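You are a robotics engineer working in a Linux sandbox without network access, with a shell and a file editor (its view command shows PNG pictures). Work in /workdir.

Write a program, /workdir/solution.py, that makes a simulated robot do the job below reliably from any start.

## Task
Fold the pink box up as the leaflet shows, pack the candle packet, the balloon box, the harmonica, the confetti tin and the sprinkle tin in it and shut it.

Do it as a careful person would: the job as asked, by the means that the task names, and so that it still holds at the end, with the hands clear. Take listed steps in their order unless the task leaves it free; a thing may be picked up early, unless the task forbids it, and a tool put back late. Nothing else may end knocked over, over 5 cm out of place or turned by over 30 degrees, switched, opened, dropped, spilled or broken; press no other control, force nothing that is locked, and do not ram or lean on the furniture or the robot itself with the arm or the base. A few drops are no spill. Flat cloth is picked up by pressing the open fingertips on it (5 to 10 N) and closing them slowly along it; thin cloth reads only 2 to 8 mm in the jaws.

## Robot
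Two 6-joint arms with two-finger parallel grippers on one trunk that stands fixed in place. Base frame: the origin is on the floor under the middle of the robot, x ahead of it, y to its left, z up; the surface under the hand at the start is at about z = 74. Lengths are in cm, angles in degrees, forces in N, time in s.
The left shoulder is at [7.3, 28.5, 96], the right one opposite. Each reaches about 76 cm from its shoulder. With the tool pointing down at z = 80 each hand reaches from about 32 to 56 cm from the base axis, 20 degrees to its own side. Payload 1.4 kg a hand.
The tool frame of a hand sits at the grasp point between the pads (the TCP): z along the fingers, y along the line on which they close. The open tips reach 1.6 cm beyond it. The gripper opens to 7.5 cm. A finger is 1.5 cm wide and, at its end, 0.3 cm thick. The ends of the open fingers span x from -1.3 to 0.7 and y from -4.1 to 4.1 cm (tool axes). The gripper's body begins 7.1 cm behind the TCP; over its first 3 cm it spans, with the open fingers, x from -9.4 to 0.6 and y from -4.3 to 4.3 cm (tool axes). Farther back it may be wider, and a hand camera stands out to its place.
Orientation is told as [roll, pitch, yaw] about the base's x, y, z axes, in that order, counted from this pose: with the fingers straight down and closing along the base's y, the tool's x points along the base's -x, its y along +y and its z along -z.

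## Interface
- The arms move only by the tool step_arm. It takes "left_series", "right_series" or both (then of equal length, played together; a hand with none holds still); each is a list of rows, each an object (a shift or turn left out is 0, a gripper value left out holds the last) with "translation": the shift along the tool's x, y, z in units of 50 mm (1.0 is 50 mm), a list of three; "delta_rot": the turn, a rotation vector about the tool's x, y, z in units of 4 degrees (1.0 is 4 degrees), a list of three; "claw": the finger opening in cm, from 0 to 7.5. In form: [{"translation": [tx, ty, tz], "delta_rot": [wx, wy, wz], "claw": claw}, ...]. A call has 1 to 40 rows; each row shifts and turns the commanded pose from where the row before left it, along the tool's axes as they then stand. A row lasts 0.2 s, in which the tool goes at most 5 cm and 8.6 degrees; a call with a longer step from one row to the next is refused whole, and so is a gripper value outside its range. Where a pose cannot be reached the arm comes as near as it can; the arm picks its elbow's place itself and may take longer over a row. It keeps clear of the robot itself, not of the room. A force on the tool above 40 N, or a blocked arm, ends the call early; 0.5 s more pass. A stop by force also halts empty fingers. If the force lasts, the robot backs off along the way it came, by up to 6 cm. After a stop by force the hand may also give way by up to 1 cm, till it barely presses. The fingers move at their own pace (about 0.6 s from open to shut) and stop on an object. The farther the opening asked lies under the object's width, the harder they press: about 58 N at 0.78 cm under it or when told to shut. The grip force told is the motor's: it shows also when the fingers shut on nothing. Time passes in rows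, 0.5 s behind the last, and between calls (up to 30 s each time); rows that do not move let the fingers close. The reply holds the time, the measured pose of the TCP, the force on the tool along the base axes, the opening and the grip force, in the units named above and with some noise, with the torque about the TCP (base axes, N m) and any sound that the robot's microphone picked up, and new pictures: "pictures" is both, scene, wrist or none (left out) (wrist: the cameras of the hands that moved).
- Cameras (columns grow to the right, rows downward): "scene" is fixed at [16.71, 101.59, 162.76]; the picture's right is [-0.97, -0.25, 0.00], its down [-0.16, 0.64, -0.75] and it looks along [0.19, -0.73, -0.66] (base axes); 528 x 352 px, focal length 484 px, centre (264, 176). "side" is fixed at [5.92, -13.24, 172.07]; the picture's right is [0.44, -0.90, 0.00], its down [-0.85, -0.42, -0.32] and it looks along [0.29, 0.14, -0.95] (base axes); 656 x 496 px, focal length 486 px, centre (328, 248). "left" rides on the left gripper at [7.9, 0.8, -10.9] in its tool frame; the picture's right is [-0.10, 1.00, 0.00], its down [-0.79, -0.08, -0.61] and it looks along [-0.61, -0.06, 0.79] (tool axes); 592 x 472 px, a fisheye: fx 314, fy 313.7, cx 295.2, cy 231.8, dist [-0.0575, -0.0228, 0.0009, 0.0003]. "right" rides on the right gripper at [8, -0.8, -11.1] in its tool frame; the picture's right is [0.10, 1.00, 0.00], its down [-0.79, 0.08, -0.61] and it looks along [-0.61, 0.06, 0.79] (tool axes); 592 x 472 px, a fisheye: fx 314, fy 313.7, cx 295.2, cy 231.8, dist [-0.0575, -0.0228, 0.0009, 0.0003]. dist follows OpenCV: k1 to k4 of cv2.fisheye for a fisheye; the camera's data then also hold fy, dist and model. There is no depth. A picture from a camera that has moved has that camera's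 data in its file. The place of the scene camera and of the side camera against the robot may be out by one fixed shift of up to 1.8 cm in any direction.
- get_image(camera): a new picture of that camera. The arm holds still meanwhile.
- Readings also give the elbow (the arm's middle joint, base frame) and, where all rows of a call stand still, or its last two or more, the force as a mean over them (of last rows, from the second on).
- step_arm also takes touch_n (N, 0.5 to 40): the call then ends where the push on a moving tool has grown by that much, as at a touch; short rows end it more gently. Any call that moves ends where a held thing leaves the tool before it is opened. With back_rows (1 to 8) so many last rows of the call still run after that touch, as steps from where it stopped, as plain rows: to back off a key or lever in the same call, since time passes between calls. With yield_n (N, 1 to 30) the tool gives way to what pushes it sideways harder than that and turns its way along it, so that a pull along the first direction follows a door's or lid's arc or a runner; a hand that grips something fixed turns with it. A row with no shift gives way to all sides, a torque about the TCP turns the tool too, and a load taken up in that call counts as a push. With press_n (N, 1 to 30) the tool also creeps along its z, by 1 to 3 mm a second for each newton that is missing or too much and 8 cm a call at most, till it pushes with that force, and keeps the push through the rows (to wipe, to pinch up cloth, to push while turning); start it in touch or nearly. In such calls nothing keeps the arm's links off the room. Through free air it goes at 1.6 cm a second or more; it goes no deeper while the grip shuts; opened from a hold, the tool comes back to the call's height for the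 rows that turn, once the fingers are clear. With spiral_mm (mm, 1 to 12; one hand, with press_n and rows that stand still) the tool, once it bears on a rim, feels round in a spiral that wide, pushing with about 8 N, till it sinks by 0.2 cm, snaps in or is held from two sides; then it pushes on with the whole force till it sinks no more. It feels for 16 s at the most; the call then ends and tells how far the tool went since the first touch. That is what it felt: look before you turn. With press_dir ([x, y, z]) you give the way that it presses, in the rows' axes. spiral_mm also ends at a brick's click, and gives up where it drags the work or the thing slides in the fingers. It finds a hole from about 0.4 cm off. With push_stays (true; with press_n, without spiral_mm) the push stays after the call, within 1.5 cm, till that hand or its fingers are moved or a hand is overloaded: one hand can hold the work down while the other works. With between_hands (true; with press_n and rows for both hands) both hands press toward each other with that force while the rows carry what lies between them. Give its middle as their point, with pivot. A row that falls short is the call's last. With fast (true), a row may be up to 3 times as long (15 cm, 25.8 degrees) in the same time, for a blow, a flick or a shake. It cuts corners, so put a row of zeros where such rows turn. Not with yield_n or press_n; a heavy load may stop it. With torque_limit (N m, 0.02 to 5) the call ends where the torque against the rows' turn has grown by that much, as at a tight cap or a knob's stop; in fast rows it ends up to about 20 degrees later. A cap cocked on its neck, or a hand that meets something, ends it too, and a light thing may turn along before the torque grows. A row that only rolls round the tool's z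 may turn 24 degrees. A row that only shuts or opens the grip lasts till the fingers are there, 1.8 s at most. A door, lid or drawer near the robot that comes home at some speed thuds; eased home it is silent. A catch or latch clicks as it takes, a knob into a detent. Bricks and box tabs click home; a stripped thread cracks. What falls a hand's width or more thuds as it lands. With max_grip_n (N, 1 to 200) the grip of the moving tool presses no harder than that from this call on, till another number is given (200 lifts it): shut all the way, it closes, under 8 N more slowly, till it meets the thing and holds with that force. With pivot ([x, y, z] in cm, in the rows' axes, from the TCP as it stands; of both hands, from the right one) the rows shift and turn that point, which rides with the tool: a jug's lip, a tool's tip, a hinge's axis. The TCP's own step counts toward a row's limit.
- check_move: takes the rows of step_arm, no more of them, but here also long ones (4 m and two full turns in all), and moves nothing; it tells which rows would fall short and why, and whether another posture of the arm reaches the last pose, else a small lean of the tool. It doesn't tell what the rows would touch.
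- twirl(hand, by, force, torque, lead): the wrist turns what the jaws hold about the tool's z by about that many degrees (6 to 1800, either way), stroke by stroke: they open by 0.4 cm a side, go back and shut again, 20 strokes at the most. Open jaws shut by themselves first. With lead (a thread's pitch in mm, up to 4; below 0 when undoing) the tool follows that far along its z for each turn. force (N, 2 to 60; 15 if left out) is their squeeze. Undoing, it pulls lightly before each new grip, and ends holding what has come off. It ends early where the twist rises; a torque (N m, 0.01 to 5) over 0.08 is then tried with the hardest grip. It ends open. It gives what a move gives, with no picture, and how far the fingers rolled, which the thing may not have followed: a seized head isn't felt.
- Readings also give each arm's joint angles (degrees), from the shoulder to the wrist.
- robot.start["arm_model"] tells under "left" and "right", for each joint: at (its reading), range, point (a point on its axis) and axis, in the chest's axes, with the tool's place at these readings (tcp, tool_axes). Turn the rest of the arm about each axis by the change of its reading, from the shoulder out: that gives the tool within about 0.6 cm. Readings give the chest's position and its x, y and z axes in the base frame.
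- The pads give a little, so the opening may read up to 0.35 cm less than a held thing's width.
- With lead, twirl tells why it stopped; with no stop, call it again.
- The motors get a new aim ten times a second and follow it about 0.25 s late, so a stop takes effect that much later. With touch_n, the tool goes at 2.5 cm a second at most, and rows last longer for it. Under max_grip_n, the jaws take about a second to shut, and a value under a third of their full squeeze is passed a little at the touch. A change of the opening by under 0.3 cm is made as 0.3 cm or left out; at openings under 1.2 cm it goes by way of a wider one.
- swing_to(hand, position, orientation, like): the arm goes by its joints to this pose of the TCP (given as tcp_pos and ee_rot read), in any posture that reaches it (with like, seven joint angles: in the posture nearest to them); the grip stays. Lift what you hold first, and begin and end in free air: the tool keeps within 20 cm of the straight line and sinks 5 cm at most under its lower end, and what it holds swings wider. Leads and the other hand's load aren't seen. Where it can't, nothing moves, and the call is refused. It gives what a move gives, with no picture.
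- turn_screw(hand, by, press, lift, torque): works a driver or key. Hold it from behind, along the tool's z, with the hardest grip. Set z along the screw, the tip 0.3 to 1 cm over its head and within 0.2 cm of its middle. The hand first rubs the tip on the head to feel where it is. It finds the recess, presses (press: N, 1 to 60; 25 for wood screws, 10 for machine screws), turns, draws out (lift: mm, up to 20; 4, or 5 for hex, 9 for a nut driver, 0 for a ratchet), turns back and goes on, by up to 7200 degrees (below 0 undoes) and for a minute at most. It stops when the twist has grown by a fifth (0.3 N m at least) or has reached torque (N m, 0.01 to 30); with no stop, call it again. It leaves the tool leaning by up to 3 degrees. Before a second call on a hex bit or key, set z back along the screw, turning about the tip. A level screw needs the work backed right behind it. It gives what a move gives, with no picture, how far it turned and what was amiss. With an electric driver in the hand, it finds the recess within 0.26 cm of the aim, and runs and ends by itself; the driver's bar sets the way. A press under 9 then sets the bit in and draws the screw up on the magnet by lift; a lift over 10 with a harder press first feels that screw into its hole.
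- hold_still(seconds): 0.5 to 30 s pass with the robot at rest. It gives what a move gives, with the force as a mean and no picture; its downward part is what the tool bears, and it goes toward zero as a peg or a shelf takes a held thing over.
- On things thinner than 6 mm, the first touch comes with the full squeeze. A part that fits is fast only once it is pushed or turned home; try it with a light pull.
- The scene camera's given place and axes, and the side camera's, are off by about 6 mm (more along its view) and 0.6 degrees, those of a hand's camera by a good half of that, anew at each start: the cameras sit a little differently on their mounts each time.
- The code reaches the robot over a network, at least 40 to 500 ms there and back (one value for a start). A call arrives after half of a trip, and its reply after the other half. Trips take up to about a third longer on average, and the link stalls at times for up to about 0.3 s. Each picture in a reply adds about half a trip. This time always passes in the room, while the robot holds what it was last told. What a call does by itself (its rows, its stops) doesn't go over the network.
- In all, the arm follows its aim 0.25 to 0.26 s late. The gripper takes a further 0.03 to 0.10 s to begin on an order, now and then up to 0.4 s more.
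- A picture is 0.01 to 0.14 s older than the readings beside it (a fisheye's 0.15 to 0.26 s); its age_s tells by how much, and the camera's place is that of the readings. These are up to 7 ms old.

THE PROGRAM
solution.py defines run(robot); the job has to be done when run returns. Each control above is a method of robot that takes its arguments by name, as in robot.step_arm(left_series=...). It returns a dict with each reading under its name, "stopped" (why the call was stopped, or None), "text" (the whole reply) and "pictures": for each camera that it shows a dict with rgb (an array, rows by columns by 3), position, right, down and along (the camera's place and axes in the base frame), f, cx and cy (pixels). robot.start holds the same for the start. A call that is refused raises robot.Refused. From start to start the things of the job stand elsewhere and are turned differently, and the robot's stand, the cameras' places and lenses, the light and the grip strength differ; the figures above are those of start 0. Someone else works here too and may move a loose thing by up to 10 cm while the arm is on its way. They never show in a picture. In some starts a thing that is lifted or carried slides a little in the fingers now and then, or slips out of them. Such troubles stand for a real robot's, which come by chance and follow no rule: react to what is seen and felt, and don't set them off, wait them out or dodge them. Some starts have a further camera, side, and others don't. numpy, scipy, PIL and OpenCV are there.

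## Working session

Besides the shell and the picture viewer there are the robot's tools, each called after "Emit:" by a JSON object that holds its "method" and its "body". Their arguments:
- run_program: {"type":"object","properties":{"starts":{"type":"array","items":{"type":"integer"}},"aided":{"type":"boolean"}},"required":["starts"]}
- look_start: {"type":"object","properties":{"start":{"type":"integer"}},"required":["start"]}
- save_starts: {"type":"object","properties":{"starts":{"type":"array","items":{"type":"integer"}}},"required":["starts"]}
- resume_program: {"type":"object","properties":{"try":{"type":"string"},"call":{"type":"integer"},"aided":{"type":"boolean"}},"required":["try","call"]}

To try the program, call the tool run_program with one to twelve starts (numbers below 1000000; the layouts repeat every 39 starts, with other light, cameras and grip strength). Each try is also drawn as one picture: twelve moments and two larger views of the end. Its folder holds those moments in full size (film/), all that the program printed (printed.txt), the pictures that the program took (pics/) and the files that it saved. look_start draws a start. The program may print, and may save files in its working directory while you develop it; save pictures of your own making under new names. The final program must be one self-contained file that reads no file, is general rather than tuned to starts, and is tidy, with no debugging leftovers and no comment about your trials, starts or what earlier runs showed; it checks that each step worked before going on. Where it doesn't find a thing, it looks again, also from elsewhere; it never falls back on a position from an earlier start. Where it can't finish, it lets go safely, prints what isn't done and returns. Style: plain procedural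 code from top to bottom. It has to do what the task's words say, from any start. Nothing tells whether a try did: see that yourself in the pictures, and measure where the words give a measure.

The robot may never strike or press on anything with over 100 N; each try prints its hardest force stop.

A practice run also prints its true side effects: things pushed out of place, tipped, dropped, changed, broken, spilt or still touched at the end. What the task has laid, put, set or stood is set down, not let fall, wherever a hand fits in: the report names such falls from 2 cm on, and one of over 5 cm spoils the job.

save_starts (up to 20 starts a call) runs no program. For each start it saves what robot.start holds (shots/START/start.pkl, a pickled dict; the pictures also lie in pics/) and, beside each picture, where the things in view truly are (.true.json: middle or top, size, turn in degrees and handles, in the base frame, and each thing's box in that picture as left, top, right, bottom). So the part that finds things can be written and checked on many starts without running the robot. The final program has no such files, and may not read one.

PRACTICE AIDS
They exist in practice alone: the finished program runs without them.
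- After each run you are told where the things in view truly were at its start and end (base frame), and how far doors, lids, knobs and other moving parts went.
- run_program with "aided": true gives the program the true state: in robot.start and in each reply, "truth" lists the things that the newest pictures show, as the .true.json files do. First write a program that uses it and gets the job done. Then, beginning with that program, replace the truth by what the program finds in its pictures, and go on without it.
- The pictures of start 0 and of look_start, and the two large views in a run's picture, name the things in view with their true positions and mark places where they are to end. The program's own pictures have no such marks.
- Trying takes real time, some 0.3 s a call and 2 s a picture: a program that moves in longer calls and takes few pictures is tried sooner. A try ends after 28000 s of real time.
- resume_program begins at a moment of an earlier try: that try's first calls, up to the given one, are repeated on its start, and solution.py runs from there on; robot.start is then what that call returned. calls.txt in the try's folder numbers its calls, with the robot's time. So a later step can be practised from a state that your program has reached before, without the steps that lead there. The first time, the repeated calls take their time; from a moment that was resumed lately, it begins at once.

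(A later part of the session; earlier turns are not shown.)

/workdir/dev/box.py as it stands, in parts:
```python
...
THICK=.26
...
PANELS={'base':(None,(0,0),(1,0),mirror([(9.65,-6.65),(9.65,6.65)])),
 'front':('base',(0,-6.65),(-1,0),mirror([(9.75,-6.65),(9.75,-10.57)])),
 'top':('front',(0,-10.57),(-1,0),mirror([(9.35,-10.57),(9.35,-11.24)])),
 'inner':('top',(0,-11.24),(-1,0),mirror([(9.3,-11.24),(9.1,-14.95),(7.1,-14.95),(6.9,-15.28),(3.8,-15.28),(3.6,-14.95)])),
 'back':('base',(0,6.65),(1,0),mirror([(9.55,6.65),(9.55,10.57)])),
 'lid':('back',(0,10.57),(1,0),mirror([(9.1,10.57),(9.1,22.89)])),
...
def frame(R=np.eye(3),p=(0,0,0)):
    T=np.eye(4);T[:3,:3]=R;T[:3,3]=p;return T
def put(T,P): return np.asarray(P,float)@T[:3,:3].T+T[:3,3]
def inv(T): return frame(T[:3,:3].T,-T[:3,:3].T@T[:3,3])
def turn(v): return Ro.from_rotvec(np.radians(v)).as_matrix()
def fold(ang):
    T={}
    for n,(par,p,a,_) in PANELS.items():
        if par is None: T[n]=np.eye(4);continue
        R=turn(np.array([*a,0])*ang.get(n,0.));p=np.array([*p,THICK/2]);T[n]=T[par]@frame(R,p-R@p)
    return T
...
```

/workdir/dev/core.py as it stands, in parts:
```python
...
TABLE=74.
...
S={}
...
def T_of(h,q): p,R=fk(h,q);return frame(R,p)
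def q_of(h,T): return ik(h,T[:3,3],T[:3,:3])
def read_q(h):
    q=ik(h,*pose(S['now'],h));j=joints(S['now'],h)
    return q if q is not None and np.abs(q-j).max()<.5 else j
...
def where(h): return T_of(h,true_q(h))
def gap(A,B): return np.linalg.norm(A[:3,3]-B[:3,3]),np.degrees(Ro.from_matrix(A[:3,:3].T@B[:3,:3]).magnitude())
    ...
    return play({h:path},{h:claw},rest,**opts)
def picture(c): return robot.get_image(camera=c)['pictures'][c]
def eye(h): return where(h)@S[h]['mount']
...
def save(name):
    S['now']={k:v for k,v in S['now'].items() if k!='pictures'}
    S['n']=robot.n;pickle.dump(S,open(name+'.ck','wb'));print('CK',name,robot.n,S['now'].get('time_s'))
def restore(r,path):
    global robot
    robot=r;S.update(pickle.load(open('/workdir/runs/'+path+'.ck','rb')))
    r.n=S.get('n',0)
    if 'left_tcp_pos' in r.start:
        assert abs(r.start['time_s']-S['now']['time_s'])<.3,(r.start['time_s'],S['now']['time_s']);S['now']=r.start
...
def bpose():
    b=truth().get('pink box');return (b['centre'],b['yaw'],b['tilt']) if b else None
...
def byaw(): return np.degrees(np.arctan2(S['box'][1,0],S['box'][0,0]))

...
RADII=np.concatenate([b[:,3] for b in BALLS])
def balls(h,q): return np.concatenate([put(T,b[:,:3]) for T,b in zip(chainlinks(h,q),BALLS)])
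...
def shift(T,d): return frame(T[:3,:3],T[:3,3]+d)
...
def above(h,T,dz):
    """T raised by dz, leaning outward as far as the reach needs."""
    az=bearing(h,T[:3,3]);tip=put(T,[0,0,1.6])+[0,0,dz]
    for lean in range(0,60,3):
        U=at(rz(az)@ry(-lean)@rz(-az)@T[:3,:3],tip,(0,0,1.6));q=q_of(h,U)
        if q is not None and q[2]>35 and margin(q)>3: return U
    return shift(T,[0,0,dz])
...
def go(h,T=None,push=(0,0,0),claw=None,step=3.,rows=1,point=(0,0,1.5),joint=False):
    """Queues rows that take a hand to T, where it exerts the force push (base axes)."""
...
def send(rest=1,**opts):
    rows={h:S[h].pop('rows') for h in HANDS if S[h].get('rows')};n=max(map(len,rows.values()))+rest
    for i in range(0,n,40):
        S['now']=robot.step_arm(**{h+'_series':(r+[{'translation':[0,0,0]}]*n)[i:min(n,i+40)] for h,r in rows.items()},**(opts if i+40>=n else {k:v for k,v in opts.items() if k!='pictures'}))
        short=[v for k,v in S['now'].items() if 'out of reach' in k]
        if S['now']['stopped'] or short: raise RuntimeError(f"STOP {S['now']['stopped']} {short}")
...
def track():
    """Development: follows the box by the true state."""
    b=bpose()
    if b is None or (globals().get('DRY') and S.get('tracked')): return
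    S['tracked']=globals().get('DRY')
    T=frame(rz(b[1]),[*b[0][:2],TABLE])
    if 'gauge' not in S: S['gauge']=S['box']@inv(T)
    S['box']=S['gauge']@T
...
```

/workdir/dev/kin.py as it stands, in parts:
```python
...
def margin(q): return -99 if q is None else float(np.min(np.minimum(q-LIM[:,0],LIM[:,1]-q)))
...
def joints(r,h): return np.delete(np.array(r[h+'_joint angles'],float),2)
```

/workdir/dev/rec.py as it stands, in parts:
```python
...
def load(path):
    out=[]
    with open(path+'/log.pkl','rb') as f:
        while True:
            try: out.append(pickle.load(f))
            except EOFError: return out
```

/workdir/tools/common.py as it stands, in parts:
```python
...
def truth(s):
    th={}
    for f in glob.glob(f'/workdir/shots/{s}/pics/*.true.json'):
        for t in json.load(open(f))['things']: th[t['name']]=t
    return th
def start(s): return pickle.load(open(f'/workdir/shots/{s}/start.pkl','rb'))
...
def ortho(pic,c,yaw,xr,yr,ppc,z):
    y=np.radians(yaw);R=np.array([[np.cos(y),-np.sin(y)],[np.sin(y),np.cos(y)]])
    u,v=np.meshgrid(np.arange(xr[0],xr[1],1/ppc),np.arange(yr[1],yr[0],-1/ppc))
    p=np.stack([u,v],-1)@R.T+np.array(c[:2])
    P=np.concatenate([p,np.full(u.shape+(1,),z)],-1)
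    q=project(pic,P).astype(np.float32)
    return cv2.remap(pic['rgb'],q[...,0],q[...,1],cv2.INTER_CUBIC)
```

```bash
cd /workdir; ls runs/028_start35 runs/028_start35/*; cat shots/35/pics/*scene*.true.json 2>/dev/null | head -c 5000; ls shots/35 shots/35/*
```

```text
runs/028_start35/calls.txt
runs/028_start35/film.png
runs/028_start35/log.pkl
runs/028_start35/printed.txt
runs/028_start35/solution.py

runs/028_start35:
calls.txt
film
film.png
log.pkl
pics
printed.txt
solution.py

runs/028_start35/film:
00_149s.png
01_158s.png
02_158s.png
03_167s.png
04_176s.png
05_187s.png
06_187s.png
07_216s.png
08_223s.png
09_236s.png
10_236s.png
11_246s.png

runs/028_start35/pics:
118_left.json
118_left.png
123_left.json
123_left.png
123_scene.json
123_scene.png
{"time_s": 0.0, "things": [{"name": "pink box", "centre": [40.7, 4.7, 74.1], "size": [19.3, 13.3, 0.3], "yaw": 14.0, "tilt": 0, "foot_top_z": [74.0, 74.3], "box": [230, 166, 300, 233]}, {"name": "candle packet", "centre": [32.0, -19.2, 74.8], "size": [4.0, 7.0, 1.7], "yaw": -130.0, "tilt": 0, "foot_top_z": [74.0, 75.7], "box": [219, 131, 241, 145]}, {"name": "pink box inside", "top": [40.6, 4.9, 74.3], "size": [16.6, 9.6], "yaw": 14.0}, {"name": "balloon box", "centre": [42.7, -21.8, 74.9], "size": [4.5, 5.0, 1.8], "yaw": 4.0, "tilt": 0, "foot_top_z": [74.0, 75.8], "box": [190, 143, 211, 162]}, {"name": "harmonica", "centre": [38.5, -31.6, 74.8], "size": [7.0, 2.5, 1.7], "yaw": -1.0, "tilt": 0, "foot_top_z": [74.0, 75.7], "box": [180, 123, 201, 139]}, {"name": "confetti tin", "centre": [59.4, -16.5, 74.8], "size": [4.4, 4.4, 1.7], "yaw": 159.0, "tilt": 0, "foot_top_z": [74.0, 75.7], "box": [162, 188, 179, 203]}, {"name": "sprinkle tin", "centre": [50.8, -19.1, 74.9], "size": [4.0, 4.0, 1.8], "yaw": -72.0, "tilt": 0, "foot_top_z":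 [74.0, 75.8], "box": [180, 166, 194, 179]}, {"name": "pink box left side", "centre": [29.4, 1.9, 74.1], "moves": "turns", "axis": [-0.24, 0.97, 0.0], "pivot": [31.3, 2.4, 74.1], "now": 0.0, "shut_open": [90.0, 0.0], "box": [262, 157, 304, 181]}, {"name": "pink box left back ear", "centre": [27.4, 10.2, 74.1], "handles": [[27.8, 11.9, 74.1]], "moves": "turns", "axis": [0.97, 0.24, 0.0], "pivot": [27.8, 8.0, 74.1], "now": 0.0, "shut_open": [90.0, 0.0], "box": [299, 173, 316, 187]}, {"name": "pink box left front ear", "centre": [31.6, -6.6, 74.1], "handles": [[32.8, -8.2, 74.1]], "moves": "turns", "axis": [-0.97, -0.24, 0.0], "pivot": [30.9, -4.3, 74.1], "now": 0.0, "shut_open": [90.0, 0.0], "box": [249, 154, 268, 165]}, {"name": "pink box back wall", "centre": [38.6, 13.1, 74.1], "moves": "turns", "axis": [0.97, 0.24, 0.0], "pivot": [39.1, 11.2, 74.1], "now": -0.0, "shut_open": [90.0, 0.0], "box": [271, 182, 312, 240]}, {"name": "pink box front wall", "centre": [42.8, -3.7, 74.1], "moves": "turns", "axis": [-0.97, -0.24, 0.0], "pivot": [42.3, -1.8, 74.1], "now": -0.0, "shut_open": [90.0, 0.0], "box": [218, 161, 262, 213]}, {"name": "pink box left lid wing", "centre": [26.2, 18.6, 74.1], "handles": [[25.2, 19.2, 74.1]], "moves": "turns", "axis": [-0.24, 0.97, 0.0], "pivot": [27.7, 18.7, 74.1], "now": 0.0, "shut_open": [90.0, 0.0], "box": [313, 185, 348, 203]}, {"name": "pink box wall top", "centre": [43.3, -5.9, 74.1], "moves": "turns", "axis": [-0.97, -0.24, 0.0], "pivot": [43.3, -5.5, 74.1], "now": -0.0, "shut_open": [90.0, 0.0], "box": [218, 161, 250, 207]}, {"name": "pink box inner wall", "centre": [43.9, -8.1, 74.1], "handles": [[44.2, -9.1, 74.1]], "moves": "turns", "axis": [-0.97, -0.24, 0.0], "pivot": [43.4, -6.2, 74.1], "now": 0.0, "shut_open": [90.0, 0.0], "box":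 [207, 157, 248, 206]}, {"name": "pink box lid", "centre": [36.6, 20.9, 74.1], "moves": "turns", "axis": [0.97, 0.24, 0.0], "pivot": [38.1, 14.9, 74.1], "now": -0.0, "shut_open": [90.0, 0.0], "box": [285, 188, 350, 259]}]}shots/35/start.pkl

shots/35:
pics
start.pkl

shots/35/pics:
000_left.json
000_left.png
000_left.true.json
000_right.json
000_right.png
000_right.true.json
000_scene.json
000_scene.png
000_scene.true.json
000_side.json
000_side.png
000_side.true.json
```

View /workdir/start0/pics/000_side.png

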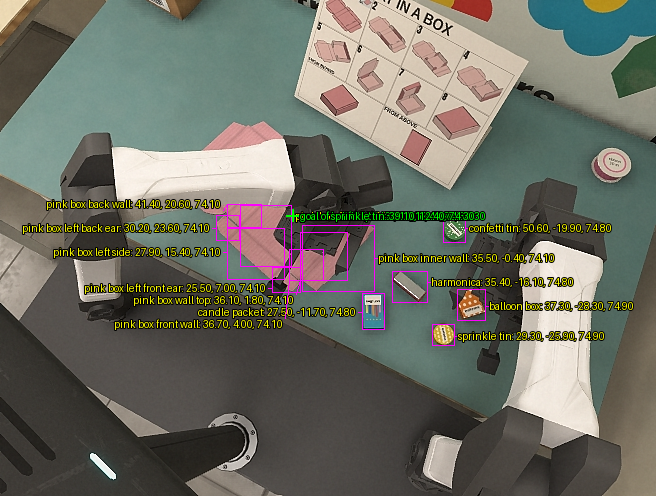

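View /workdir/start0/pics/000_left.png

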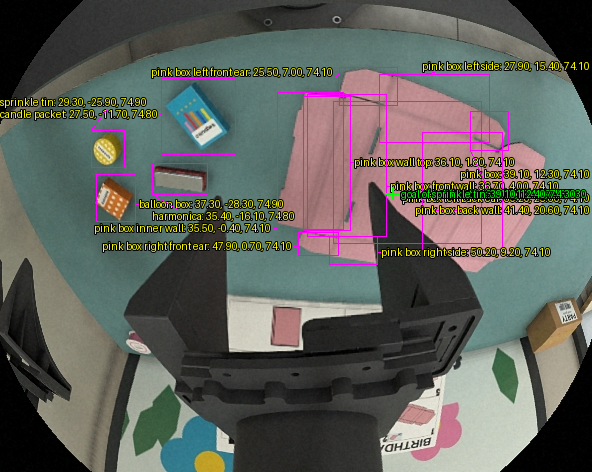

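```bash
cd /workdir; cat tools/common.py tools/mont.py; python - <<'E'
import sys;sys.path.insert(0,'tools')
from common import *
import json
for s in range(39):
    t=truth(s)
    b=t['pink box'] if isinstance(t,dict) else [x for x in t if x['name']=='pink box'][0]
    print(s,b['centre'][:2],b['yaw'],end=' | ')
print(sorted({n for s in range(39) for n in truth(s)}))
E
```

```text
import json,pickle,glob,numpy as np,cv2
from PIL import Image
def truth(s):
    th={}
    for f in glob.glob(f'/workdir/shots/{s}/pics/*.true.json'):
        for t in json.load(open(f))['things']: th[t['name']]=t
    return th
def start(s): return pickle.load(open(f'/workdir/shots/{s}/start.pkl','rb'))
def project(pic,P):
    P=np.asarray(P,float); d=P-np.array(pic['position'])
    x=d@np.array(pic['right']);y=d@np.array(pic['down']);z=d@np.array(pic['along'])
    if pic.get('model')=='fisheye':
        r=np.hypot(x,y)+1e-9; t=np.arctan2(r,z); k=pic['dist']
        td=t*(1+k[0]*t**2+k[1]*t**4+k[2]*t**6+k[3]*t**8)
        return np.stack([pic['cx']+pic['f']*td*x/r,pic['cy']+pic['fy']*td*y/r],-1)
    return np.stack([pic['cx']+pic['f']*x/z,pic['cy']+pic['f']*y/z],-1)
def ortho(pic,c,yaw,xr,yr,ppc,z):
    y=np.radians(yaw);R=np.array([[np.cos(y),-np.sin(y)],[np.sin(y),np.cos(y)]])
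    u,v=np.meshgrid(np.arange(xr[0],xr[1],1/ppc),np.arange(yr[1],yr[0],-1/ppc))
    p=np.stack([u,v],-1)@R.T+np.array(c[:2])
    P=np.concatenate([p,np.full(u.shape+(1,),z)],-1)
    q=project(pic,P).astype(np.float32)
    return cv2.remap(pic['rgb'],q[...,0],q[...,1],cv2.INTER_CUBIC)
import sys,glob,os
from PIL import Image,ImageDraw
def mont(files,cols,out='/workdir/tmp/a.png',scale=1.0,crop=None):
    ims=[Image.open(f).convert('RGB') for f in files]
    if crop: ims=[i.crop(crop) for i in ims]
    ims=[i.resize((int(i.width*scale),int(i.height*scale)),Image.LANCZOS) for i in ims]
    w=max(i.width for i in ims);h=max(i.height for i in ims)
    W=Image.new('RGB',(w*cols,h*((len(ims)+cols-1)//cols)))
    for k,(i,f) in enumerate(zip(ims,files)):
        ImageDraw.Draw(i).text((3,3),os.path.basename(f),fill=(255,255,0));W.paste(i,(w*(k%cols),h*(k//cols)))
    W.save(out)
if __name__=='__main__':
    mont(sys.argv[3:],int(sys.argv[1]),scale=float(sys.argv[2]))
0 [39.1, 12.3] -16.0 | 1 [54.2, 20.1] 21.0 | 2 [53.9, 19.8] 22.0 | 3 [45.5, 26.0] 29.0 | 4 [44.4, 20.5] -10.0 | 5 [33.4, 11.0] 23.0 | 6 [46.6, 12.7] 3.0 | 7 [39.3, 15.7] -24.0 | 8 [50.4, 13.6] 1.0 | 9 [43.0, 14.3] 13.0 | 10 [41.7, 27.8] -35.0 | 11 [52.3, 17.3] 11.0 | 12 [40.7, 16.5] 10.0 | 13 [35.5, 22.9] 31.0 | 14 [49.1, 17.9] -3.0 | 15 [41.8, 34.5] 8.0 | 16 [39.3, 19.4] 14.0 | 17 [45.9, 14.9] 26.0 | 18 [39.1, 25.1] 3.0 | 19 [49.8, 16.7] -7.0 | 20 [37.0, 20.3] 32.0 | 21 [50.2, 31.0] -2.0 | 22 [40.5, 13.4] 6.0 | 23 [33.2, 10.0] -7.0 | 24 [43.0, 28.1] -34.0 | 25 [43.1, 27.7] -11.0 | 26 [50.6, 25.1] 16.0 | 27 [52.2, 7.9] -31.0 | 28 [36.2, 16.2] -14.0 | 29 [38.6, 8.0] 23.0 | 30 [35.7, 21.6] 19.0 | 31 [53.1, 26.2] -36.0 | 32 [44.0, 9.8] 15.0 | 33 [46.0, 4.4] -6.0 | 34 [48.1, 20.3] 14.0 | 35 [40.7, 4.7] 14.0 | 36 [39.3,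 12.9] -30.0 | 37 [50.3, 18.0] -9.0 | 38 [46.7, 13.3] 0.0 | ['balloon box', 'candle packet', 'confetti tin', 'harmonica', 'pink box', 'pink box back wall', 'pink box front wall', 'pink box inner wall', 'pink box inside', 'pink box left back ear', 'pink box left front ear', 'pink box left lid wing', 'pink box left side', 'pink box lid', 'pink box lid flap', 'pink box right front ear', 'pink box right side', 'pink box wall top', 'sprinkle tin']
```

```bash
cd /workdir; cat > tools/maps.py <<'E'
import sys;sys.path.insert(0,'tools')
from common import *
ims=[]
for s in map(int,sys.argv[1:]):
    st=start(s);P=st['pictures']
    a=ortho(P['side'],(0,0),-90,(-75,50),(0,95),3,74);b=ortho(P['scene'],(0,0),-90,(-75,50),(0,95),3,74)
    im=np.where((a.sum(2)==0)[...,None],b,a).copy()
    for x in range(0,100,20): cv2.line(im,(0,(95-x)*3),(375,(95-x)*3),(255,255,0),1) if x in(20,60) else 0
    for y in(-30,30): cv2.circle(im,((75-y)*3,89*3),4,(255,0,0),-1)
    cv2.putText(im,str(s),(5,20),0,.7,(255,255,255),2);ims.append(im)
Image.fromarray(np.vstack([np.hstack(ims[i:i+4]) for i in range(0,len(ims),4)])).save('tmp/a.png')
E
python tools/maps.py 1 3 5 10 15 21 23 27 31 33 35 20
```

```text
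(no output)
```

View /workdir/tmp/a.png

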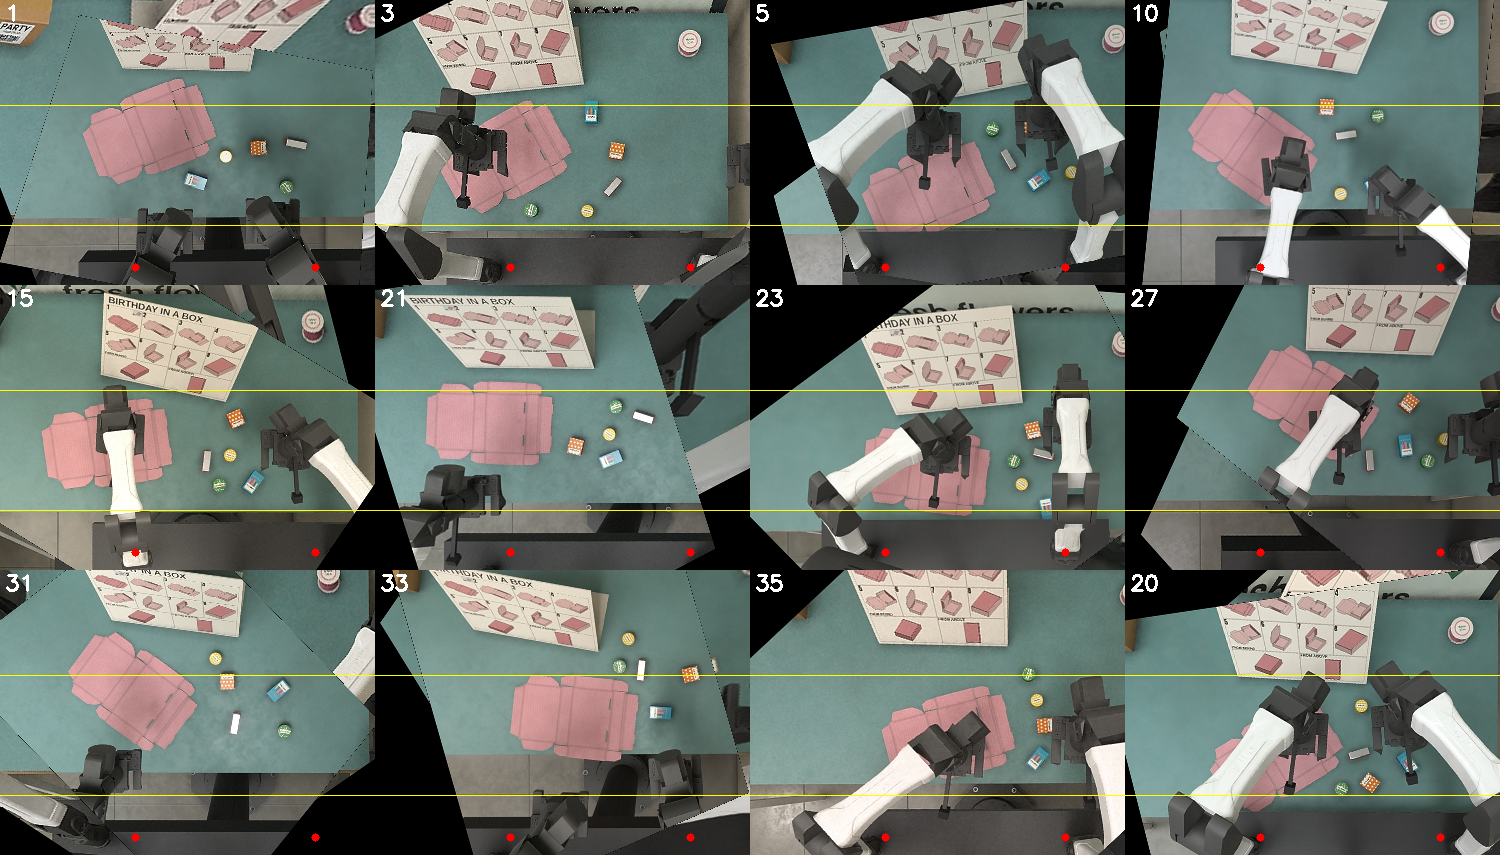

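```bash
cd /workdir
for r in 023 026 027; do echo "== $r"; tail -n +6 runs/${r}_start35/solution.py; tail -c 1500 runs/${r}_start35/printed.txt; done
```

```text
== 023
    h='left';Y=0;X=-8.7;N=22
    def P(tilt,w,z=.2,X=X,N=N,lat=0,claw=-1,**k):
        pt=(-.2,w/2,1.6);go(h,bx(tool(-90,0,tilt),[X,Y,z],pt),push=bdir([lat,0,-N]),point=pt,claw=w if claw==-1 else claw,**k)
    def r(tag):
        n=S['now'];w=n[h+'_grip_width'];W=inv(S['box'])@where(h);o,i=put(W,(-.2,-w/2,1.6)),put(W,(-.2,w/2,1.6));th=tang('left side')
        print(f"[{tag} th{th:.1f} dz{o[2]-3.9*np.sin(np.radians(th)):.2f} phi{np.degrees(np.arcsin((o[2]-i[2])/max(w,.1))):.1f} w{w} g{n[h+'_grasp_force']}]",end='')
    P(3.5,5.6,5,N=0,joint=True)
    for i,G in enumerate((6,11,16)):
        P(3.5,5.6,1,N=0,step=1);P(3.5,5.6,N=0,step=.5);P(3.5,5.6,step=.5,rows=4);send(pictures='both' if i==0 else 'none')
        P(3.5,4.7,X=X-.3,step=2,claw=0);send(rest=5,max_grip_n=G);print();r('sq')
        for phi in(0,3,6,9,12,15,18,21,25,30):
            P(-phi,S['now'][h+'_grip_width'],X=X-.3,step=.9,claw=None);send();r(phi)
            if S['now'][h+'_grip_width']<3.5: break
        P(-phi,5.6,1.5,N=0,step=1);send(max_grip_n=200);r('open');track()
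        if tang('left side')>12: break
    save('lift')

[sq th0.0 dz-0.13 phi-2.3 w4.99 g3.3][0 th2.5 dz-0.13 phi-0.4 w4.7 g5.9][3 th6.4 dz-0.12 phi2.7 w4.67 g5.5][6 th9.9 dz-0.11 phi5.5 w4.67 g4.7][9 th13.2 dz-0.09 phi8.8 w4.51 g13.2][12 th0.0 dz0.76 phi11.6 w3.04 g0.0][open th0.0 dz2.47 phi12.3 w5.6 g0.0]
[sq th0.0 dz-0.14 phi-2.4 w4.74 g12.8][0 th2.7 dz-0.14 phi-0.4 w4.74 g12.1][3 th6.3 dz-0.13 phi2.5 w4.7 g11.6][6 th10.2 dz-0.12 phi5.7 w4.67 g10.9][9 th14.2 dz-0.13 phi8.8 w4.67 g9.7][12 th17.9 dz-0.13 phi11.8 w4.64 g7.8][15 th21.6 dz-0.12 phi14.7 w4.61 g6.8][18 th6.5 dz0.43 phi17.1 w2.37 g0.0][open th6.5 dz2.68 phi19.0 w5.66 g0.0]
[sq th6.5 dz-0.57 phi-2.3 w4.61 g12.5][0 th10.6 dz-0.65 phi0.2 w4.61 g15.4][3 th14.2 dz-0.63 phi3.0 w4.58 g13.8][6 th17.6 dz-0.64 phi5.7 w4.54 g12.9][9 th21.8 dz-0.64 phi9.0 w4.54 g15.5][12 th25.4 dz-0.63 phi11.9 w4.51 g13.6][15 th28.6 dz-0.63 phi15.5 w4.13 g11.5][18 th25.1 dz-0.24 phi19.2 w3.87 g12.7][21 th27.3 dz-0.25 phi22.8 w3.58 g13.7][25 th30.7 dz-0.25 phi26.2 w3.58 g13.4][30 th36.4 dz-0.24 phi31.7 w3.46 g15.5][open th14.1 dz3.46 phi31.6 w5.63 g0.1]CK lift 31 123.3
== 026
    h='left';Y=0;X=-6.7;N=15
    def P(tilt,w,z=.2,X=X,N=N,lat=0,claw=-1,**k):
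        pt=(-.2,w/2,1.6);go(h,bx(tool(-90,0,tilt),[X,Y,z],pt),push=bdir([lat,0,-N]),point=pt,claw=w if claw==-1 else claw,**k)
    def r(tag):
        n=S['now'];w=n[h+'_grip_width'];W=inv(S['box'])@where(h);o,i=put(W,(-.2,-w/2,1.6)),put(W,(-.2,w/2,1.6));th=tang('left side')
        print(f"[{tag} th{th:.1f} in{i[0]:.1f} phi{np.degrees(np.arcsin((o[2]-i[2])/max(w,.1))):.1f} w{w} g{n[h+'_grasp_force']}]",end='')
    P(2,7.5,1.5,N=0,step=2);P(2,7.5,N=0,step=.5);P(2,7.5,step=.5,rows=4);P(2,6.3,step=.5,rows=2);send(pictures='both');r('sq')
    for th in(28,42,55,68,82):
        e=3.9*np.array([np.cos(np.radians(th)),np.sin(np.radians(th))])+[2.65,-.27];D=np.linalg.norm(e);w=np.sqrt(D*D-.9)-.2;phi=np.degrees(np.arctan2(e[1],e[0])-np.arcsin(.95/D))
        P(-phi,w,step=.9);send();r(th)
    print()
    for w in(3.4,2.7):
        P(-phi,w,step=.9);send();r(w)
    P(-phi,6.8,step=.9,rows=4);send();r('open');S['now']=robot.hold_still(seconds=10);r('wait')
    P(-phi+4,6.8,1.,N=0,step=1);P(0,7.5,2.,N=0,step=2);send(pictures='both');r('free');save('up')
[sq th15.0 in-7.3 phi-1.1 w6.53 g10.5][28 th29.1 in-7.4 phi6.8 w6.11 g4.3][42 th38.8 in-7.5 phi14.9 w5.82 g0.8][55 th50.0 in-7.5 phi22.5 w5.44 g0.0][68 th52.8 in-7.6 phi30.2 w5.09 g0.1][82 th56.8 in-7.8 phi39.0 w4.48 g0.0]
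[3.4 th41.8 in-8.0 phi39.2 w3.49 g1.1][2.7 th21.5 in-7.9 phi39.2 w2.59 g0.0][open th21.0 in-7.7 phi39.6 w6.75 g0.0][wait th21.1 in-7.6 phi39.4 w6.75 g0.0][free th21.1 in-6.7 phi0.3 w7.49 g0.1]CK up 70 152.6
== 027
    h='left';Y=0;X=-6.5;N=28
    def P(tilt,w,z=.2,X=X,N=N,lat=0,claw=-1,**k):
        pt=(-.2,w/2,1.6);go(h,bx(tool(-90,0,tilt),[X,Y,z],pt),push=bdir([lat,0,-N]),point=pt,claw=w if claw==-1 else claw,**k)
    def r(tag):
        n=S['now'];w=n[h+'_grip_width'];W=inv(S['box'])@where(h);o,i=put(W,(-.2,-w/2,1.6)),put(W,(-.2,w/2,1.6));th=tang('left side')
        print(f"[{tag} th{th:.1f} in{i[0]:.1f} b{put(inv(S['box']),bpose()[0])[0]:.1f} phi{np.degrees(np.arcsin(np.clip((o[2]-i[2])/max(w,.1),-1,1))):.0f} w{w} g{n[h+'_grasp_force']}]",end='')
    for k in range(3):
        th0=tang('left side');o=3.9*np.sin(np.radians(th0));w=3.15+3.9*np.cos(np.radians(th0))
        P(2,7.5,1.5,N=0,step=2);P(2,7.5,N=0,step=.5);P(2,7.5,step=.5,rows=4);P(2,w-.5,step=.5,rows=2,lat=3);send();r('sq')
        for th in(th0+15,th0+30,th0+42):
            e=3.9*np.array([np.cos(np.radians(th)),np.sin(np.radians(th))])+[2.8,-.27];D=np.linalg.norm(e);w=np.sqrt(D*D-o*o)-.15;phi=np.degrees(np.arctan2(e[1],e[0])-np.arcsin(o/D))
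            P(-phi,w,step=.9,lat=4);send();r(round(th))
        if tang('left side')>66: break
        P(-phi,7.5,step=.9,rows=4);P(0,7.5,1.5,N=0,step=1);send();r('open');print();track()
    print()
    for w in np.arange(w-.6,1.5,-.6):
        phi*=.7;P(-phi,w,step=.9,lat=4);send();r('slide')
    P(0,7.5,step=.9,rows=4);P(0,7.5,1.5,N=0,step=1);send();r('open');S['now']=robot.hold_still(seconds=10);r('wait');save('up')
[sq th22.5 in-6.9 b0.5 phi-1 w6.56 g14.8][36 th37.7 in-6.9 b0.5 phi7 w6.14 g8.9][51 th52.3 in-6.9 b0.6 phi15 w5.57 g0.1][63 th64.4 in-6.9 b0.6 phi21 w5.22 g0.0][open th29.7 in-6.6 b0.6 phi0 w7.49 g0.1]
[sq th30.5 in-7.0 b0.3 phi-1 w6.3 g15.1][45 th46.5 in-7.2 b0.4 phi6 w5.7 g1.9][60 th63.6 in-7.0 b0.4 phi14 w5.18 g0.0][72 th75.2 in-6.9 b0.4 phi20 w4.77 g0.0]
[slide th81.4 in-6.9 b0.4 phi14 w4.16 g0.0][slide th87.5 in-6.9 b0.4 phi10 w3.52 g0.1][slide th92.5 in-6.9 b0.4 phi7 w3.01 g0.0][slide th98.2 in-7.1 b0.4 phi7 w2.62 g11.5][slide th97.3 in-7.4 b0.6 phi6 w2.02 g11.2][open th51.7 in-6.8 b0.7 phi1 w7.49 g0.1][wait th51.7 in-6.7 b0.7 phi0 w7.49 g0.1]CK up 85 186.9
```

```bash
cd /workdir; cat > dev/fold.py <<'E'
from core import *
import core
NAME={'sideL':'left side','sideR':'right side','fearL':'left front ear','fearR':'right front ear','bearL':'left back ear','bearR':'right back ear',
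 'front':'front wall','top':'wall top','inner':'inner wall','back':'back wall','lid':'lid','flap':'lid flap','wingL':'left lid wing','wingR':'right lid wing'}
def follow():
    t=truth();track()
    for n,m in NAME.items():
        if m in t: S['ang'][n]=t[m]['now']
def ang(n): return S['ang'].get(n,0.)
def state(tag,*names,h='left'):
    t=truth();n=S['now'];b=bpose()
    print(f"[{tag}",*[f"{k}={t[NAME[k]]['now']:.0f}" if NAME[k] in t else k+'?' for k in names],f"w{n[h+'_grip_width']:.1f} g{n[h+'_grasp_force']:.0f}",
      *([] if not b else ['b%.1f,%.1f,%.1f/%.0f/%.0f'%(*put(inv(S['box']),b[0]),b[1]-byaw(),b[2])]),end='] ')
def crease(n):
    """Frame of a crease: x along it, y out along the unfolded panel, z toward the inside."""
    par,p,a,_=PANELS[n];a=np.array([*a,0.])
    return S['box']@fold(S['ang'])[par]@frame(np.c_[a,np.cross([0,0,1],a),[0,0,1]],[*p,THICK/2])
def polar(r,a,off=0): a=np.radians(a);return np.array([0,r*np.cos(a)+off*np.sin(a),r*np.sin(a)-off*np.cos(a)])
def tip(flip,y=0): return np.array([-.2,y*flip,1.6])
def jaws(K,e,p,flip,y=0,lean=0): return K@at(rx(e-90)@ry(lean)@rz(90-90*flip)@DOWN,p,tip(flip,y))
def ease(h,T):
    q=q_of(h,T)
    return -99 if q is None else min(margin(q),3*((balls(h,q)[7:,0]-RADII[7:]).min()-17))
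def hop(h,T,claw=None,dz=6.):
    """Goes to T from above."""
    top=max(S[h]['aim'][2,3],T[2,3]+dz,TABLE+9)
    if top>S[h]['aim'][2,3]+.5: go(h,above(h,S[h]['aim'],top-S[h]['aim'][2,3]))
    go(h,above(h,T,top-T[2,3]),claw=claw,joint=True);go(h,shift(T,[0,0,1]));go(h,T,step=.6)
def raise_side(n,h='left',N=28):
    K=crease(n);flip=max((1,-1),key=lambda f:min(ease(h,jaws(K,e,[0,-2,0],f)) for e in(88,120)))
    def P(e,w,d,z=.07,N=N,lat=0,claw=-1,**k):
        go(h,jaws(K,e,[0,-d,z],flip,-w/2),push=K[:3,:3]@[0,-lat,-N],point=tip(flip,-w/2),claw=w if claw==-1 else claw,**k)
    hop(h,jaws(K,87,[0,-.9,1],flip,-2.8),claw=5.6);send(pictures='wrist')
    for k in range(9):
        follow();K=crease(n);th=ang(n)
        if th<12:
            P(86.5,5.6,.9,1,N=0,step=1);P(86.5,5.6,.9,N=0,step=.5);P(86.5,5.6,.9,step=.5,rows=4);send()
            P(86.5,4.7,.6,step=2,claw=0);send(rest=5,max_grip_n=12 if th<3 else 16);state('sq',n)
            w=S['now'][h+'_grip_width'];e=106 if th<3 else 118;P(e,w,.6,step=.4,claw=None);send();state('top',n)
            P(e,5.6,.6,1.5,N=0,step=1);send(max_grip_n=200);state('open',n);print();continue
        o=3.9*np.sin(np.radians(th));P(88,7.5,3.1,1.5,N=0,step=2);P(88,7.5,3.1,N=0,step=.5);P(88,7.5,3.1,step=.5,rows=4)
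        P(88,2.65+3.9*np.cos(np.radians(th)),3.1,step=.5,rows=2,lat=3)
        for a in(th+15,th+30,th+42):
            v=polar(3.9,a)[1:]+[2.8,-.27];D=np.linalg.norm(v);w=np.sqrt(D*D-o*o)-.15;phi=np.degrees(np.arctan2(v[1],v[0])-np.arcsin(o/D))
            P(90+phi,w,3.1,step=.9,lat=4)
        send();state('top',n);last=th>27
        if last:
            for w in np.arange(w-.6,2.4,-.6): phi*=.7;P(90+phi,w,3.1,step=.9,lat=4)
            send();state('slid',n)
        P(90+phi,7.5,3.1,step=.9,rows=4);P(90,7.5,3.1,1.5,N=0,step=1);send();state('open',n);print()
        if last: follow();return
def pinch_side(n,x=0,h='left',flip=None):
    K=crease(n);flip=flip or max((1,-1),key=lambda f:min(ease(h,jaws(K,e,[x,0,0],f)) for e in(80,112)))
    hop(h,jaws(K,90,[x,2.3,.6],flip),claw=5.6);go(h,jaws(K,90,[x,0,.6],flip),push=[0,0,-4],claw=0,step=.4,rows=6)
    return flip
def let_go(n,flip,x=0,h='left'):
    K=crease(n);go(h,jaws(K,90,[x,1.8,.8],flip),claw=5,step=1,rows=3);go(h,jaws(K,90,[x,1.8,5.5],flip))
def sweep_ear(n,h='left',N=25):
    sx,sy=(-1 if n[-1]=='L' else 1),(-1 if n[0]=='f' else 1)
    def pose(az,w,flip,z=0):
        out=np.array([sx*np.cos(np.radians(az)),sy*np.sin(np.radians(az)),0]);K=S['box']@frame(np.c_[np.cross(out,[0,0,1]),out,[0,0,1]],[sx*(9.65-2.2),sy*(6.33-2.),.2+z])
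        return jaws(K,94,[0,0,0],flip,-w/2)
    flip=max((1,-1),key=lambda f:min(ease(h,pose(az,4,f)) for az in(38,100)))
    hop(h,pose(38,7.5,flip),claw=7.5);go(h,push=[0,0,-N],point=tip(flip,-3.75),step=.5,rows=3);send(pictures='wrist');state('in',n,'side'+n[-1])
    for az,w in((48,6.),(65,5.),(85,3.5),(100,2.),(100,.8)):
        go(h,pose(az,w,flip),push=[0,0,-N],point=tip(flip,-w/2),claw=w,step=.5);send();state(az,n,'side'+n[-1])
    go(h,pose(100,6,flip),push=[0,0,-N],point=tip(flip,-3),claw=6,step=.9,rows=3);go(h,pose(100,6,flip,1),step=1);go(h,pose(100,6,flip,7));send(pictures='wrist');state('out',n,'side'+n[-1]);print(flip);follow()
E
cat > solution.py <<'E'
import sys; sys.path.insert(0,'/workdir/dev')
from fold import *; from rec import Rec
import core
np.set_printoptions(precision=2,suppress=True,linewidth=160,legacy='1.25')
def run(robot):
    robot=Rec(robot);restore(robot,'027_start35/up');robot.n=87;follow()
    h='left';S['ang']['sideL']=52
    f=pinch_side('sideL');send()
    S['box']=S['gauge']@frame(rz(-5),[38,26,74]);K=crease('sideL')
    go(h,jaws(K,90,[0,0,.6],f),push=[0,0,-1],step=1.5);go(h,jaws(K,112,polar(.6,112),f),push=[0,0,-6],step=1);send();state('fold','sideL')
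    let_go('sideL',f);send(pictures='wrist');state('rest','sideL');follow();print()
    raise_side('sideR')
    f=pinch_side('sideR');K=crease('sideR');go(h,jaws(K,112,polar(.6,112),f),push=[0,0,-6],step=1);send();state('fold','sideR')
    let_go('sideR',f);send(pictures='wrist');state('rest','sideR');follow();print()
    save('sides')
    sweep_ear('fearL')
    save('ear')
E
python tools/dry.py | grep -E '!!|Error|line'
```

```text
(no output)
```

Emit:
{"method": "resume_program", "body": {"try": "027_start35", "call": 87, "aided": true}}

```text
start 35: the program crashed; ended at 219 s after 11 calls; force stops 0; side effects: none; picture: runs/029_start35/film.png
truly, at the start (base frame, cm): pink box middle [40.7, 4.7, 74.1], turned 14.0 degrees; candle packet middle [32.0, -19.2, 74.8], turned -130.0 degrees; pink box inside top [40.6, 4.9, 74.3], turned 14.0 degrees; balloon box middle [42.7, -21.8, 74.9], turned 4.0 degrees; harmonica middle [38.5, -31.6, 74.8], turned -1.0 degrees; confetti tin middle [59.4, -16.5, 74.8], turned 159.0 degrees; sprinkle tin middle [50.8, -19.1, 74.9], turned -72.0 degrees; pink box left side middle [29.4, 1.9, 74.1], turned to 0.0 degrees (shut 90.0, open 0.0); pink box left back ear middle [27.4, 10.2, 74.1], turned to 0.0 degrees (shut 90.0, open 0.0); pink box left front ear middle [31.6, -6.6, 74.1], turned to 0.0 degrees (shut 90.0, open 0.0); pink box back wall middle [38.6, 13.1, 74.1], turned to -0.0 degrees (shut 90.0, open 0.0); pink box front wall middle [42.8, -3.7, 74.1], turned to -0.0 degrees (shut 90.0, open 0.0); pink box left lid wing middle [26.2, 18.6, 74.1], turned to 0.0 degrees (shut 90.0, open 0.0); pink box wall top middle [43.3, -5.9, 74.1], turned to -0.0 degrees (shut 90.0, open 0.0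); pink box inner wall middle [43.9, -8.1, 74.1], turned to 0.0 degrees (shut 90.0, open 0.0); pink box lid middle [36.6, 20.9, 74.1], turned to -0.0 degrees (shut 90.0, open 0.0)
truly, at the end (base frame, cm): pink box middle [38.8, 25.8, 74.2], turned -5.0 degrees; candle packet middle [32.0, -19.2, 74.8], turned -130.0 degrees; pink box inside top [38.8, 26.0, 74.3], turned -5.0 degrees; balloon box middle [42.7, -21.8, 74.9], turned 4.0 degrees; harmonica middle [38.5, -31.6, 74.8], turned -1.0 degrees; confetti tin middle [59.4, -16.5, 74.8], turned 159.0 degrees; sprinkle tin middle [50.8, -19.1, 74.9], turned -72.0 degrees; pink box right side middle [50.3, 24.8, 74.7], turned to 16.9 degrees (shut 90.0, open 0.0); pink box right front ear middle [49.5, 16.1, 74.7], turned to 0.1 degrees (shut 90.0, open 0.0); pink box right back ear middle [51.0, 33.3, 74.7], turned to 0.4 degrees (shut 90.0, open 0.0); pink box front wall middle [38.1, 17.2, 74.2], turned to 0.1 degrees (shut 90.0, open 0.0); pink box back wall middle [39.6, 34.4, 74.2], turned to 0.0 degrees (shut 90.0, open 0.0); pink box wall top middle [37.9, 14.9, 74.2], turned to -0.0 degrees (shut 90.0, open 0.0); pink box inner wall middle [37.7, 12.7, 74.2], turned to -0.0 degrees (shut 90.0, open 0.0); pink box right lid wing middle [50.9, 41.8, 74.2], turned to 0.1 degrees (shut 90.0, open 0.0); pink box lid middle [40.3, 42.5, 74.2], turned to -0.0 degrees (shut 90.0, open 0.0)
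truly, parts that move: pink box left side turns from 90 (shut) to 0 (open) degrees: 0 at the start, 0 to 110.1 on the way, 56.6 at the end; pink box left back ear turns from 90 (shut) to 0 (open) degrees: 0 at the start, 0 to 0.1 on the way, 0.1 at the end; pink box left front ear turns from 90 (shut) to 0 (open) degrees: 0 at the start, 0 to 0 on the way, 0 at the end; pink box back wall turns from 90 (shut) to 0 (open) degrees: -0 at the start, -0 to 0.1 on the way, 0 at the end; pink box front wall turns from 90 (shut) to 0 (open) degrees: -0 at the start, -0 to 0.2 on the way, 0.1 at the end; pink box left lid wing turns from 90 (shut) to 0 (open) degrees: 0 at the start, 0 to 0.1 on the way, 0.1 at the end; pink box wall top turns from 90 (shut) to 0 (open) degrees: -0 at the start, -0 to -0 on the way, -0 at the end; pink box inner wall turns from 90 (shut) to 0 (open) degrees: 0 at the start, 0 to 0 on the way, -0 at the end
[fold sideL=110 w0.2 g53 b0.9,0.1,0.2/1/0] [rest sideL=57 w5.0 g0 b1.2,0.1,0.2/1/0] 
[sq sideR=0 w4.6 g12 b0.3,0.4,0.1/2/0] [top sideR=24 w4.5 g14 b0.3,0.4,0.1/2/0] [open sideR=7 w5.6 g0 b0.0,0.5,0.2/1/0] 
[sq sideR=7 w4.5 g14 b0.4,0.5,0.1/1/0] Traceback (most recent call last):
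  File "<frozen runpy>", line 203, in _run_module_as_main
  File "<frozen runpy>", line 88, in _run_code
  File "solution.py", line 12, in run
    raise_side('sideR')
    ~~~~~~~~~~^^^^^^^^^
  File "/workdir/dev/fold.py", line 39, in raise_side
    w=S['now'][h+'_grip_width'];e=106 if th<3 else 118;P(e,w,.6,step=.4,claw=None);send();state('top',n)
                                                                                   ~~~~^^
  File "/workdir/dev/core.py", line 194, in send
    if S['now']['stopped'] or short: raise RuntimeError(f"STOP {S['now']['stopped']} {short}")
                                     ^^^^^^^^^^^^^^^^^^^^^^^^^^^^^^^^^^^^^^^^^^^^^^^^^^^^^^^^^
RuntimeError: STOP stopped in row 10 (left hand): the arm was blocked (hand on something outside); the commanded pose is now the measured one []
```

```bash
cd /workdir; cat > tools/lag.py <<'E'
"""Commanded pose against the measured one, per call (needs the checkpoint the run began from)."""
import sys,pickle;sys.path.insert(0,'/workdir/dev')
from core import *;from rec import load
np.set_printoptions(precision=1,suppress=True,linewidth=160)
run,ck,h=sys.argv[1:4];C=pickle.load(open('/workdir/runs/'+ck+'.ck','rb'))[h]['cmd']
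for i,(name,k,rep) in enumerate(load('/workdir/runs/'+run)):
    if name!='step_arm': continue
    rows=k.get(h+'_series',[])
    if rep['stopped']: rows=rows[:int(rep['stopped'].split('row ')[1].split()[0])]
    for r in rows: C=C@frame(turn(np.array(r.get('delta_rot',[0,0,0]))*4),np.array(r['translation'])*5)
    p,R=pose(rep,h);print(i,np.array(gap(C,frame(R,p))),q_of(h,C)-joints(rep,h),joints(rep,h),rep[h+'_contact_force'],bool(rep['stopped']))
E
python tools/lag.py 029_start35 027_start35/up left | tail -7; python tools/lag.py 027_start35 026_start35/up left | sort -k2 | tail -n 22 | cut -c1-150 | head -12
```

```text
5 [8.4 7. ] [-0.4  8.2  3.7 -8.  -5.7 -0.9] [ 12.   56.4  74.3  53.2  89.  -78.9] [-4.9, -0.4, 29.9] False
6 [7.4 7.3] [-0.2  7.   3.5 -6.  -5.8 -0.7] [ 12.1  55.7  75.3  52.5  89.  -78.9] [1.8, -0.3, 25.5] False
7 [11.  18.5] [ 0.2  6.9  4.4  6.1 -5.7  2.1] [ 13.4  40.  106.3  18.8  91.6 -77.8] [1.5, 0.0, 24.2] False
8 [1.3 1.7] [-0.4 -1.7  0.2 -0.3  0.  -0.3] [ 13.1  39.2 102.9  21.9  92.9 -78.3] [0.0, -0.2, -1.2] False
9 [8.5 7.4] [-0.4  8.2  4.  -7.5 -5.8 -0.9] [ 12.   55.9  75.   52.2  89.1 -79. ] [-3.6, -0.1, 28.7] False
10 [7.4 7.2] [-0.2  6.7  4.  -6.2 -5.8 -0.7] [ 12.   55.5  75.7  52.3  89.  -79. ] [1.1, -0.9, 25.2] False
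11 [16.1 29.6] [ 0.3  6.6  5.7 16.5 -6.7  3.7] [ 14.1  34.7 121.2  -5.7  94.3 -78. ] [0.2, -0.7, -0.2] True
5 [0.7 1.1] [ 0.2 -1.   0.2 -0.2  0.3  0.4] [ 48.3  45.3  91.1  43.7  90.3 -21.7] [1.1, -1.0, -1.1] False
15 [1.3 1.9] [ 0.1 -1.6 -0.3  0.1  0.5  0.1] [ 48.4  45.9  90.6  44.3  90.1 -21.4] [0.4, 1.2, -1.0] False
12 [6.1 2.4] [ -0.9   6.4   3.1 -10.3   2.2  -1.1] [ 43.4  51.5  82.4  49.6  83.9 -27.2] [-3.5, -1.7, 27.2] False
13 [6.1 3.1] [ -0.7   6.4   3.4 -10.6   3.   -0.6] [ 43.5  51.   83.3  48.7  84.3 -27. ] [-1.6, -1.5, 25.9] False
14 [6.1 3.5] [ -0.8   6.6   3.  -10.2   3.4  -0.8] [ 43.8  50.5  84.3  47.6  84.9 -26.5] [-2.7, -1.6, 26.9] False
11 [6.3 3.8] [ -0.8   6.2   3.4 -11.7   3.1  -1.3] [ 42.6  52.8  80.   52.6  81.4 -28.2] [-3.2, -2.2, 26.1] False
2 [6.6 1.6] [-1.6  7.3  3.4 -9.4 -1.  -2.1] [ 45.2  50.3  84.6  49.1  84.4 -25.2] [-5.4, -0.9, 28.1] False
7 [6.6 2. ] [-1.9  7.7  2.7 -8.5 -1.  -2.2] [ 45.5  49.9  85.4  48.   84.9 -25. ] [-5.5, -1.2, 29.1] False
6 [6.6 6.4] [-1.6  7.7  2.9 -6.  -4.5 -1.3] [ 48.5  47.2  91.5  41.   91.5 -21.6] [-5.1, -1.0, 28.8] False
10 [6.7 5.7] [ -0.8   6.3   3.2 -12.9   4.4  -1.7] [ 41.5  54.5  76.8  56.3  78.  -29.7] [-2.3, -2.2, 26.4] False
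1 [6.7 6.3] [-1.4  7.6  3.2 -6.4 -4.4 -1.2] [ 48.4  47.2  91.4  41.3  91.3 -21.6] [-4.6, -1.8, 29.0] False
8 [7.2 2.9] [ -1.8   7.8   2.2 -11.3   2.1  -2.8] [ 42.3  53.8  78.1  55.5  78.7 -28.9] [-6.3, -1.3, 29.4] False
```

```bash
cd /workdir; python - <<'E'
import re
s=open('dev/core.py').read()
s=s.replace('''        if S['now']['stopped'] or short: raise RuntimeError(f"STOP {S['now']['stopped']} {short}")
def bdir''','''        if S['now']['stopped'] or short:
            print('STOP',str(S['now']['stopped'])[:75],str(short)[:150])
            for h in rows: S[h].update(cmd=T_of(h,read_q(h)),aim=where(h),sag=np.zeros(6),lead=np.zeros(6))
            return False
    return True
def bdir''')
open('dev/core.py','w').write(s)
s=open('dev/fold.py').read()
s=s.replace("if th<12:","if th<4:").replace("for a in(th+15,th+30,th+42):","for a in th+np.array([.35,.7,1])*min(42,25+th):").replace("last=th>27","last=th>25")
open('dev/fold.py','w').write(s)
E
python tools/dry.py | grep -E '!!|Error|line'
```

```text
(no output)
```

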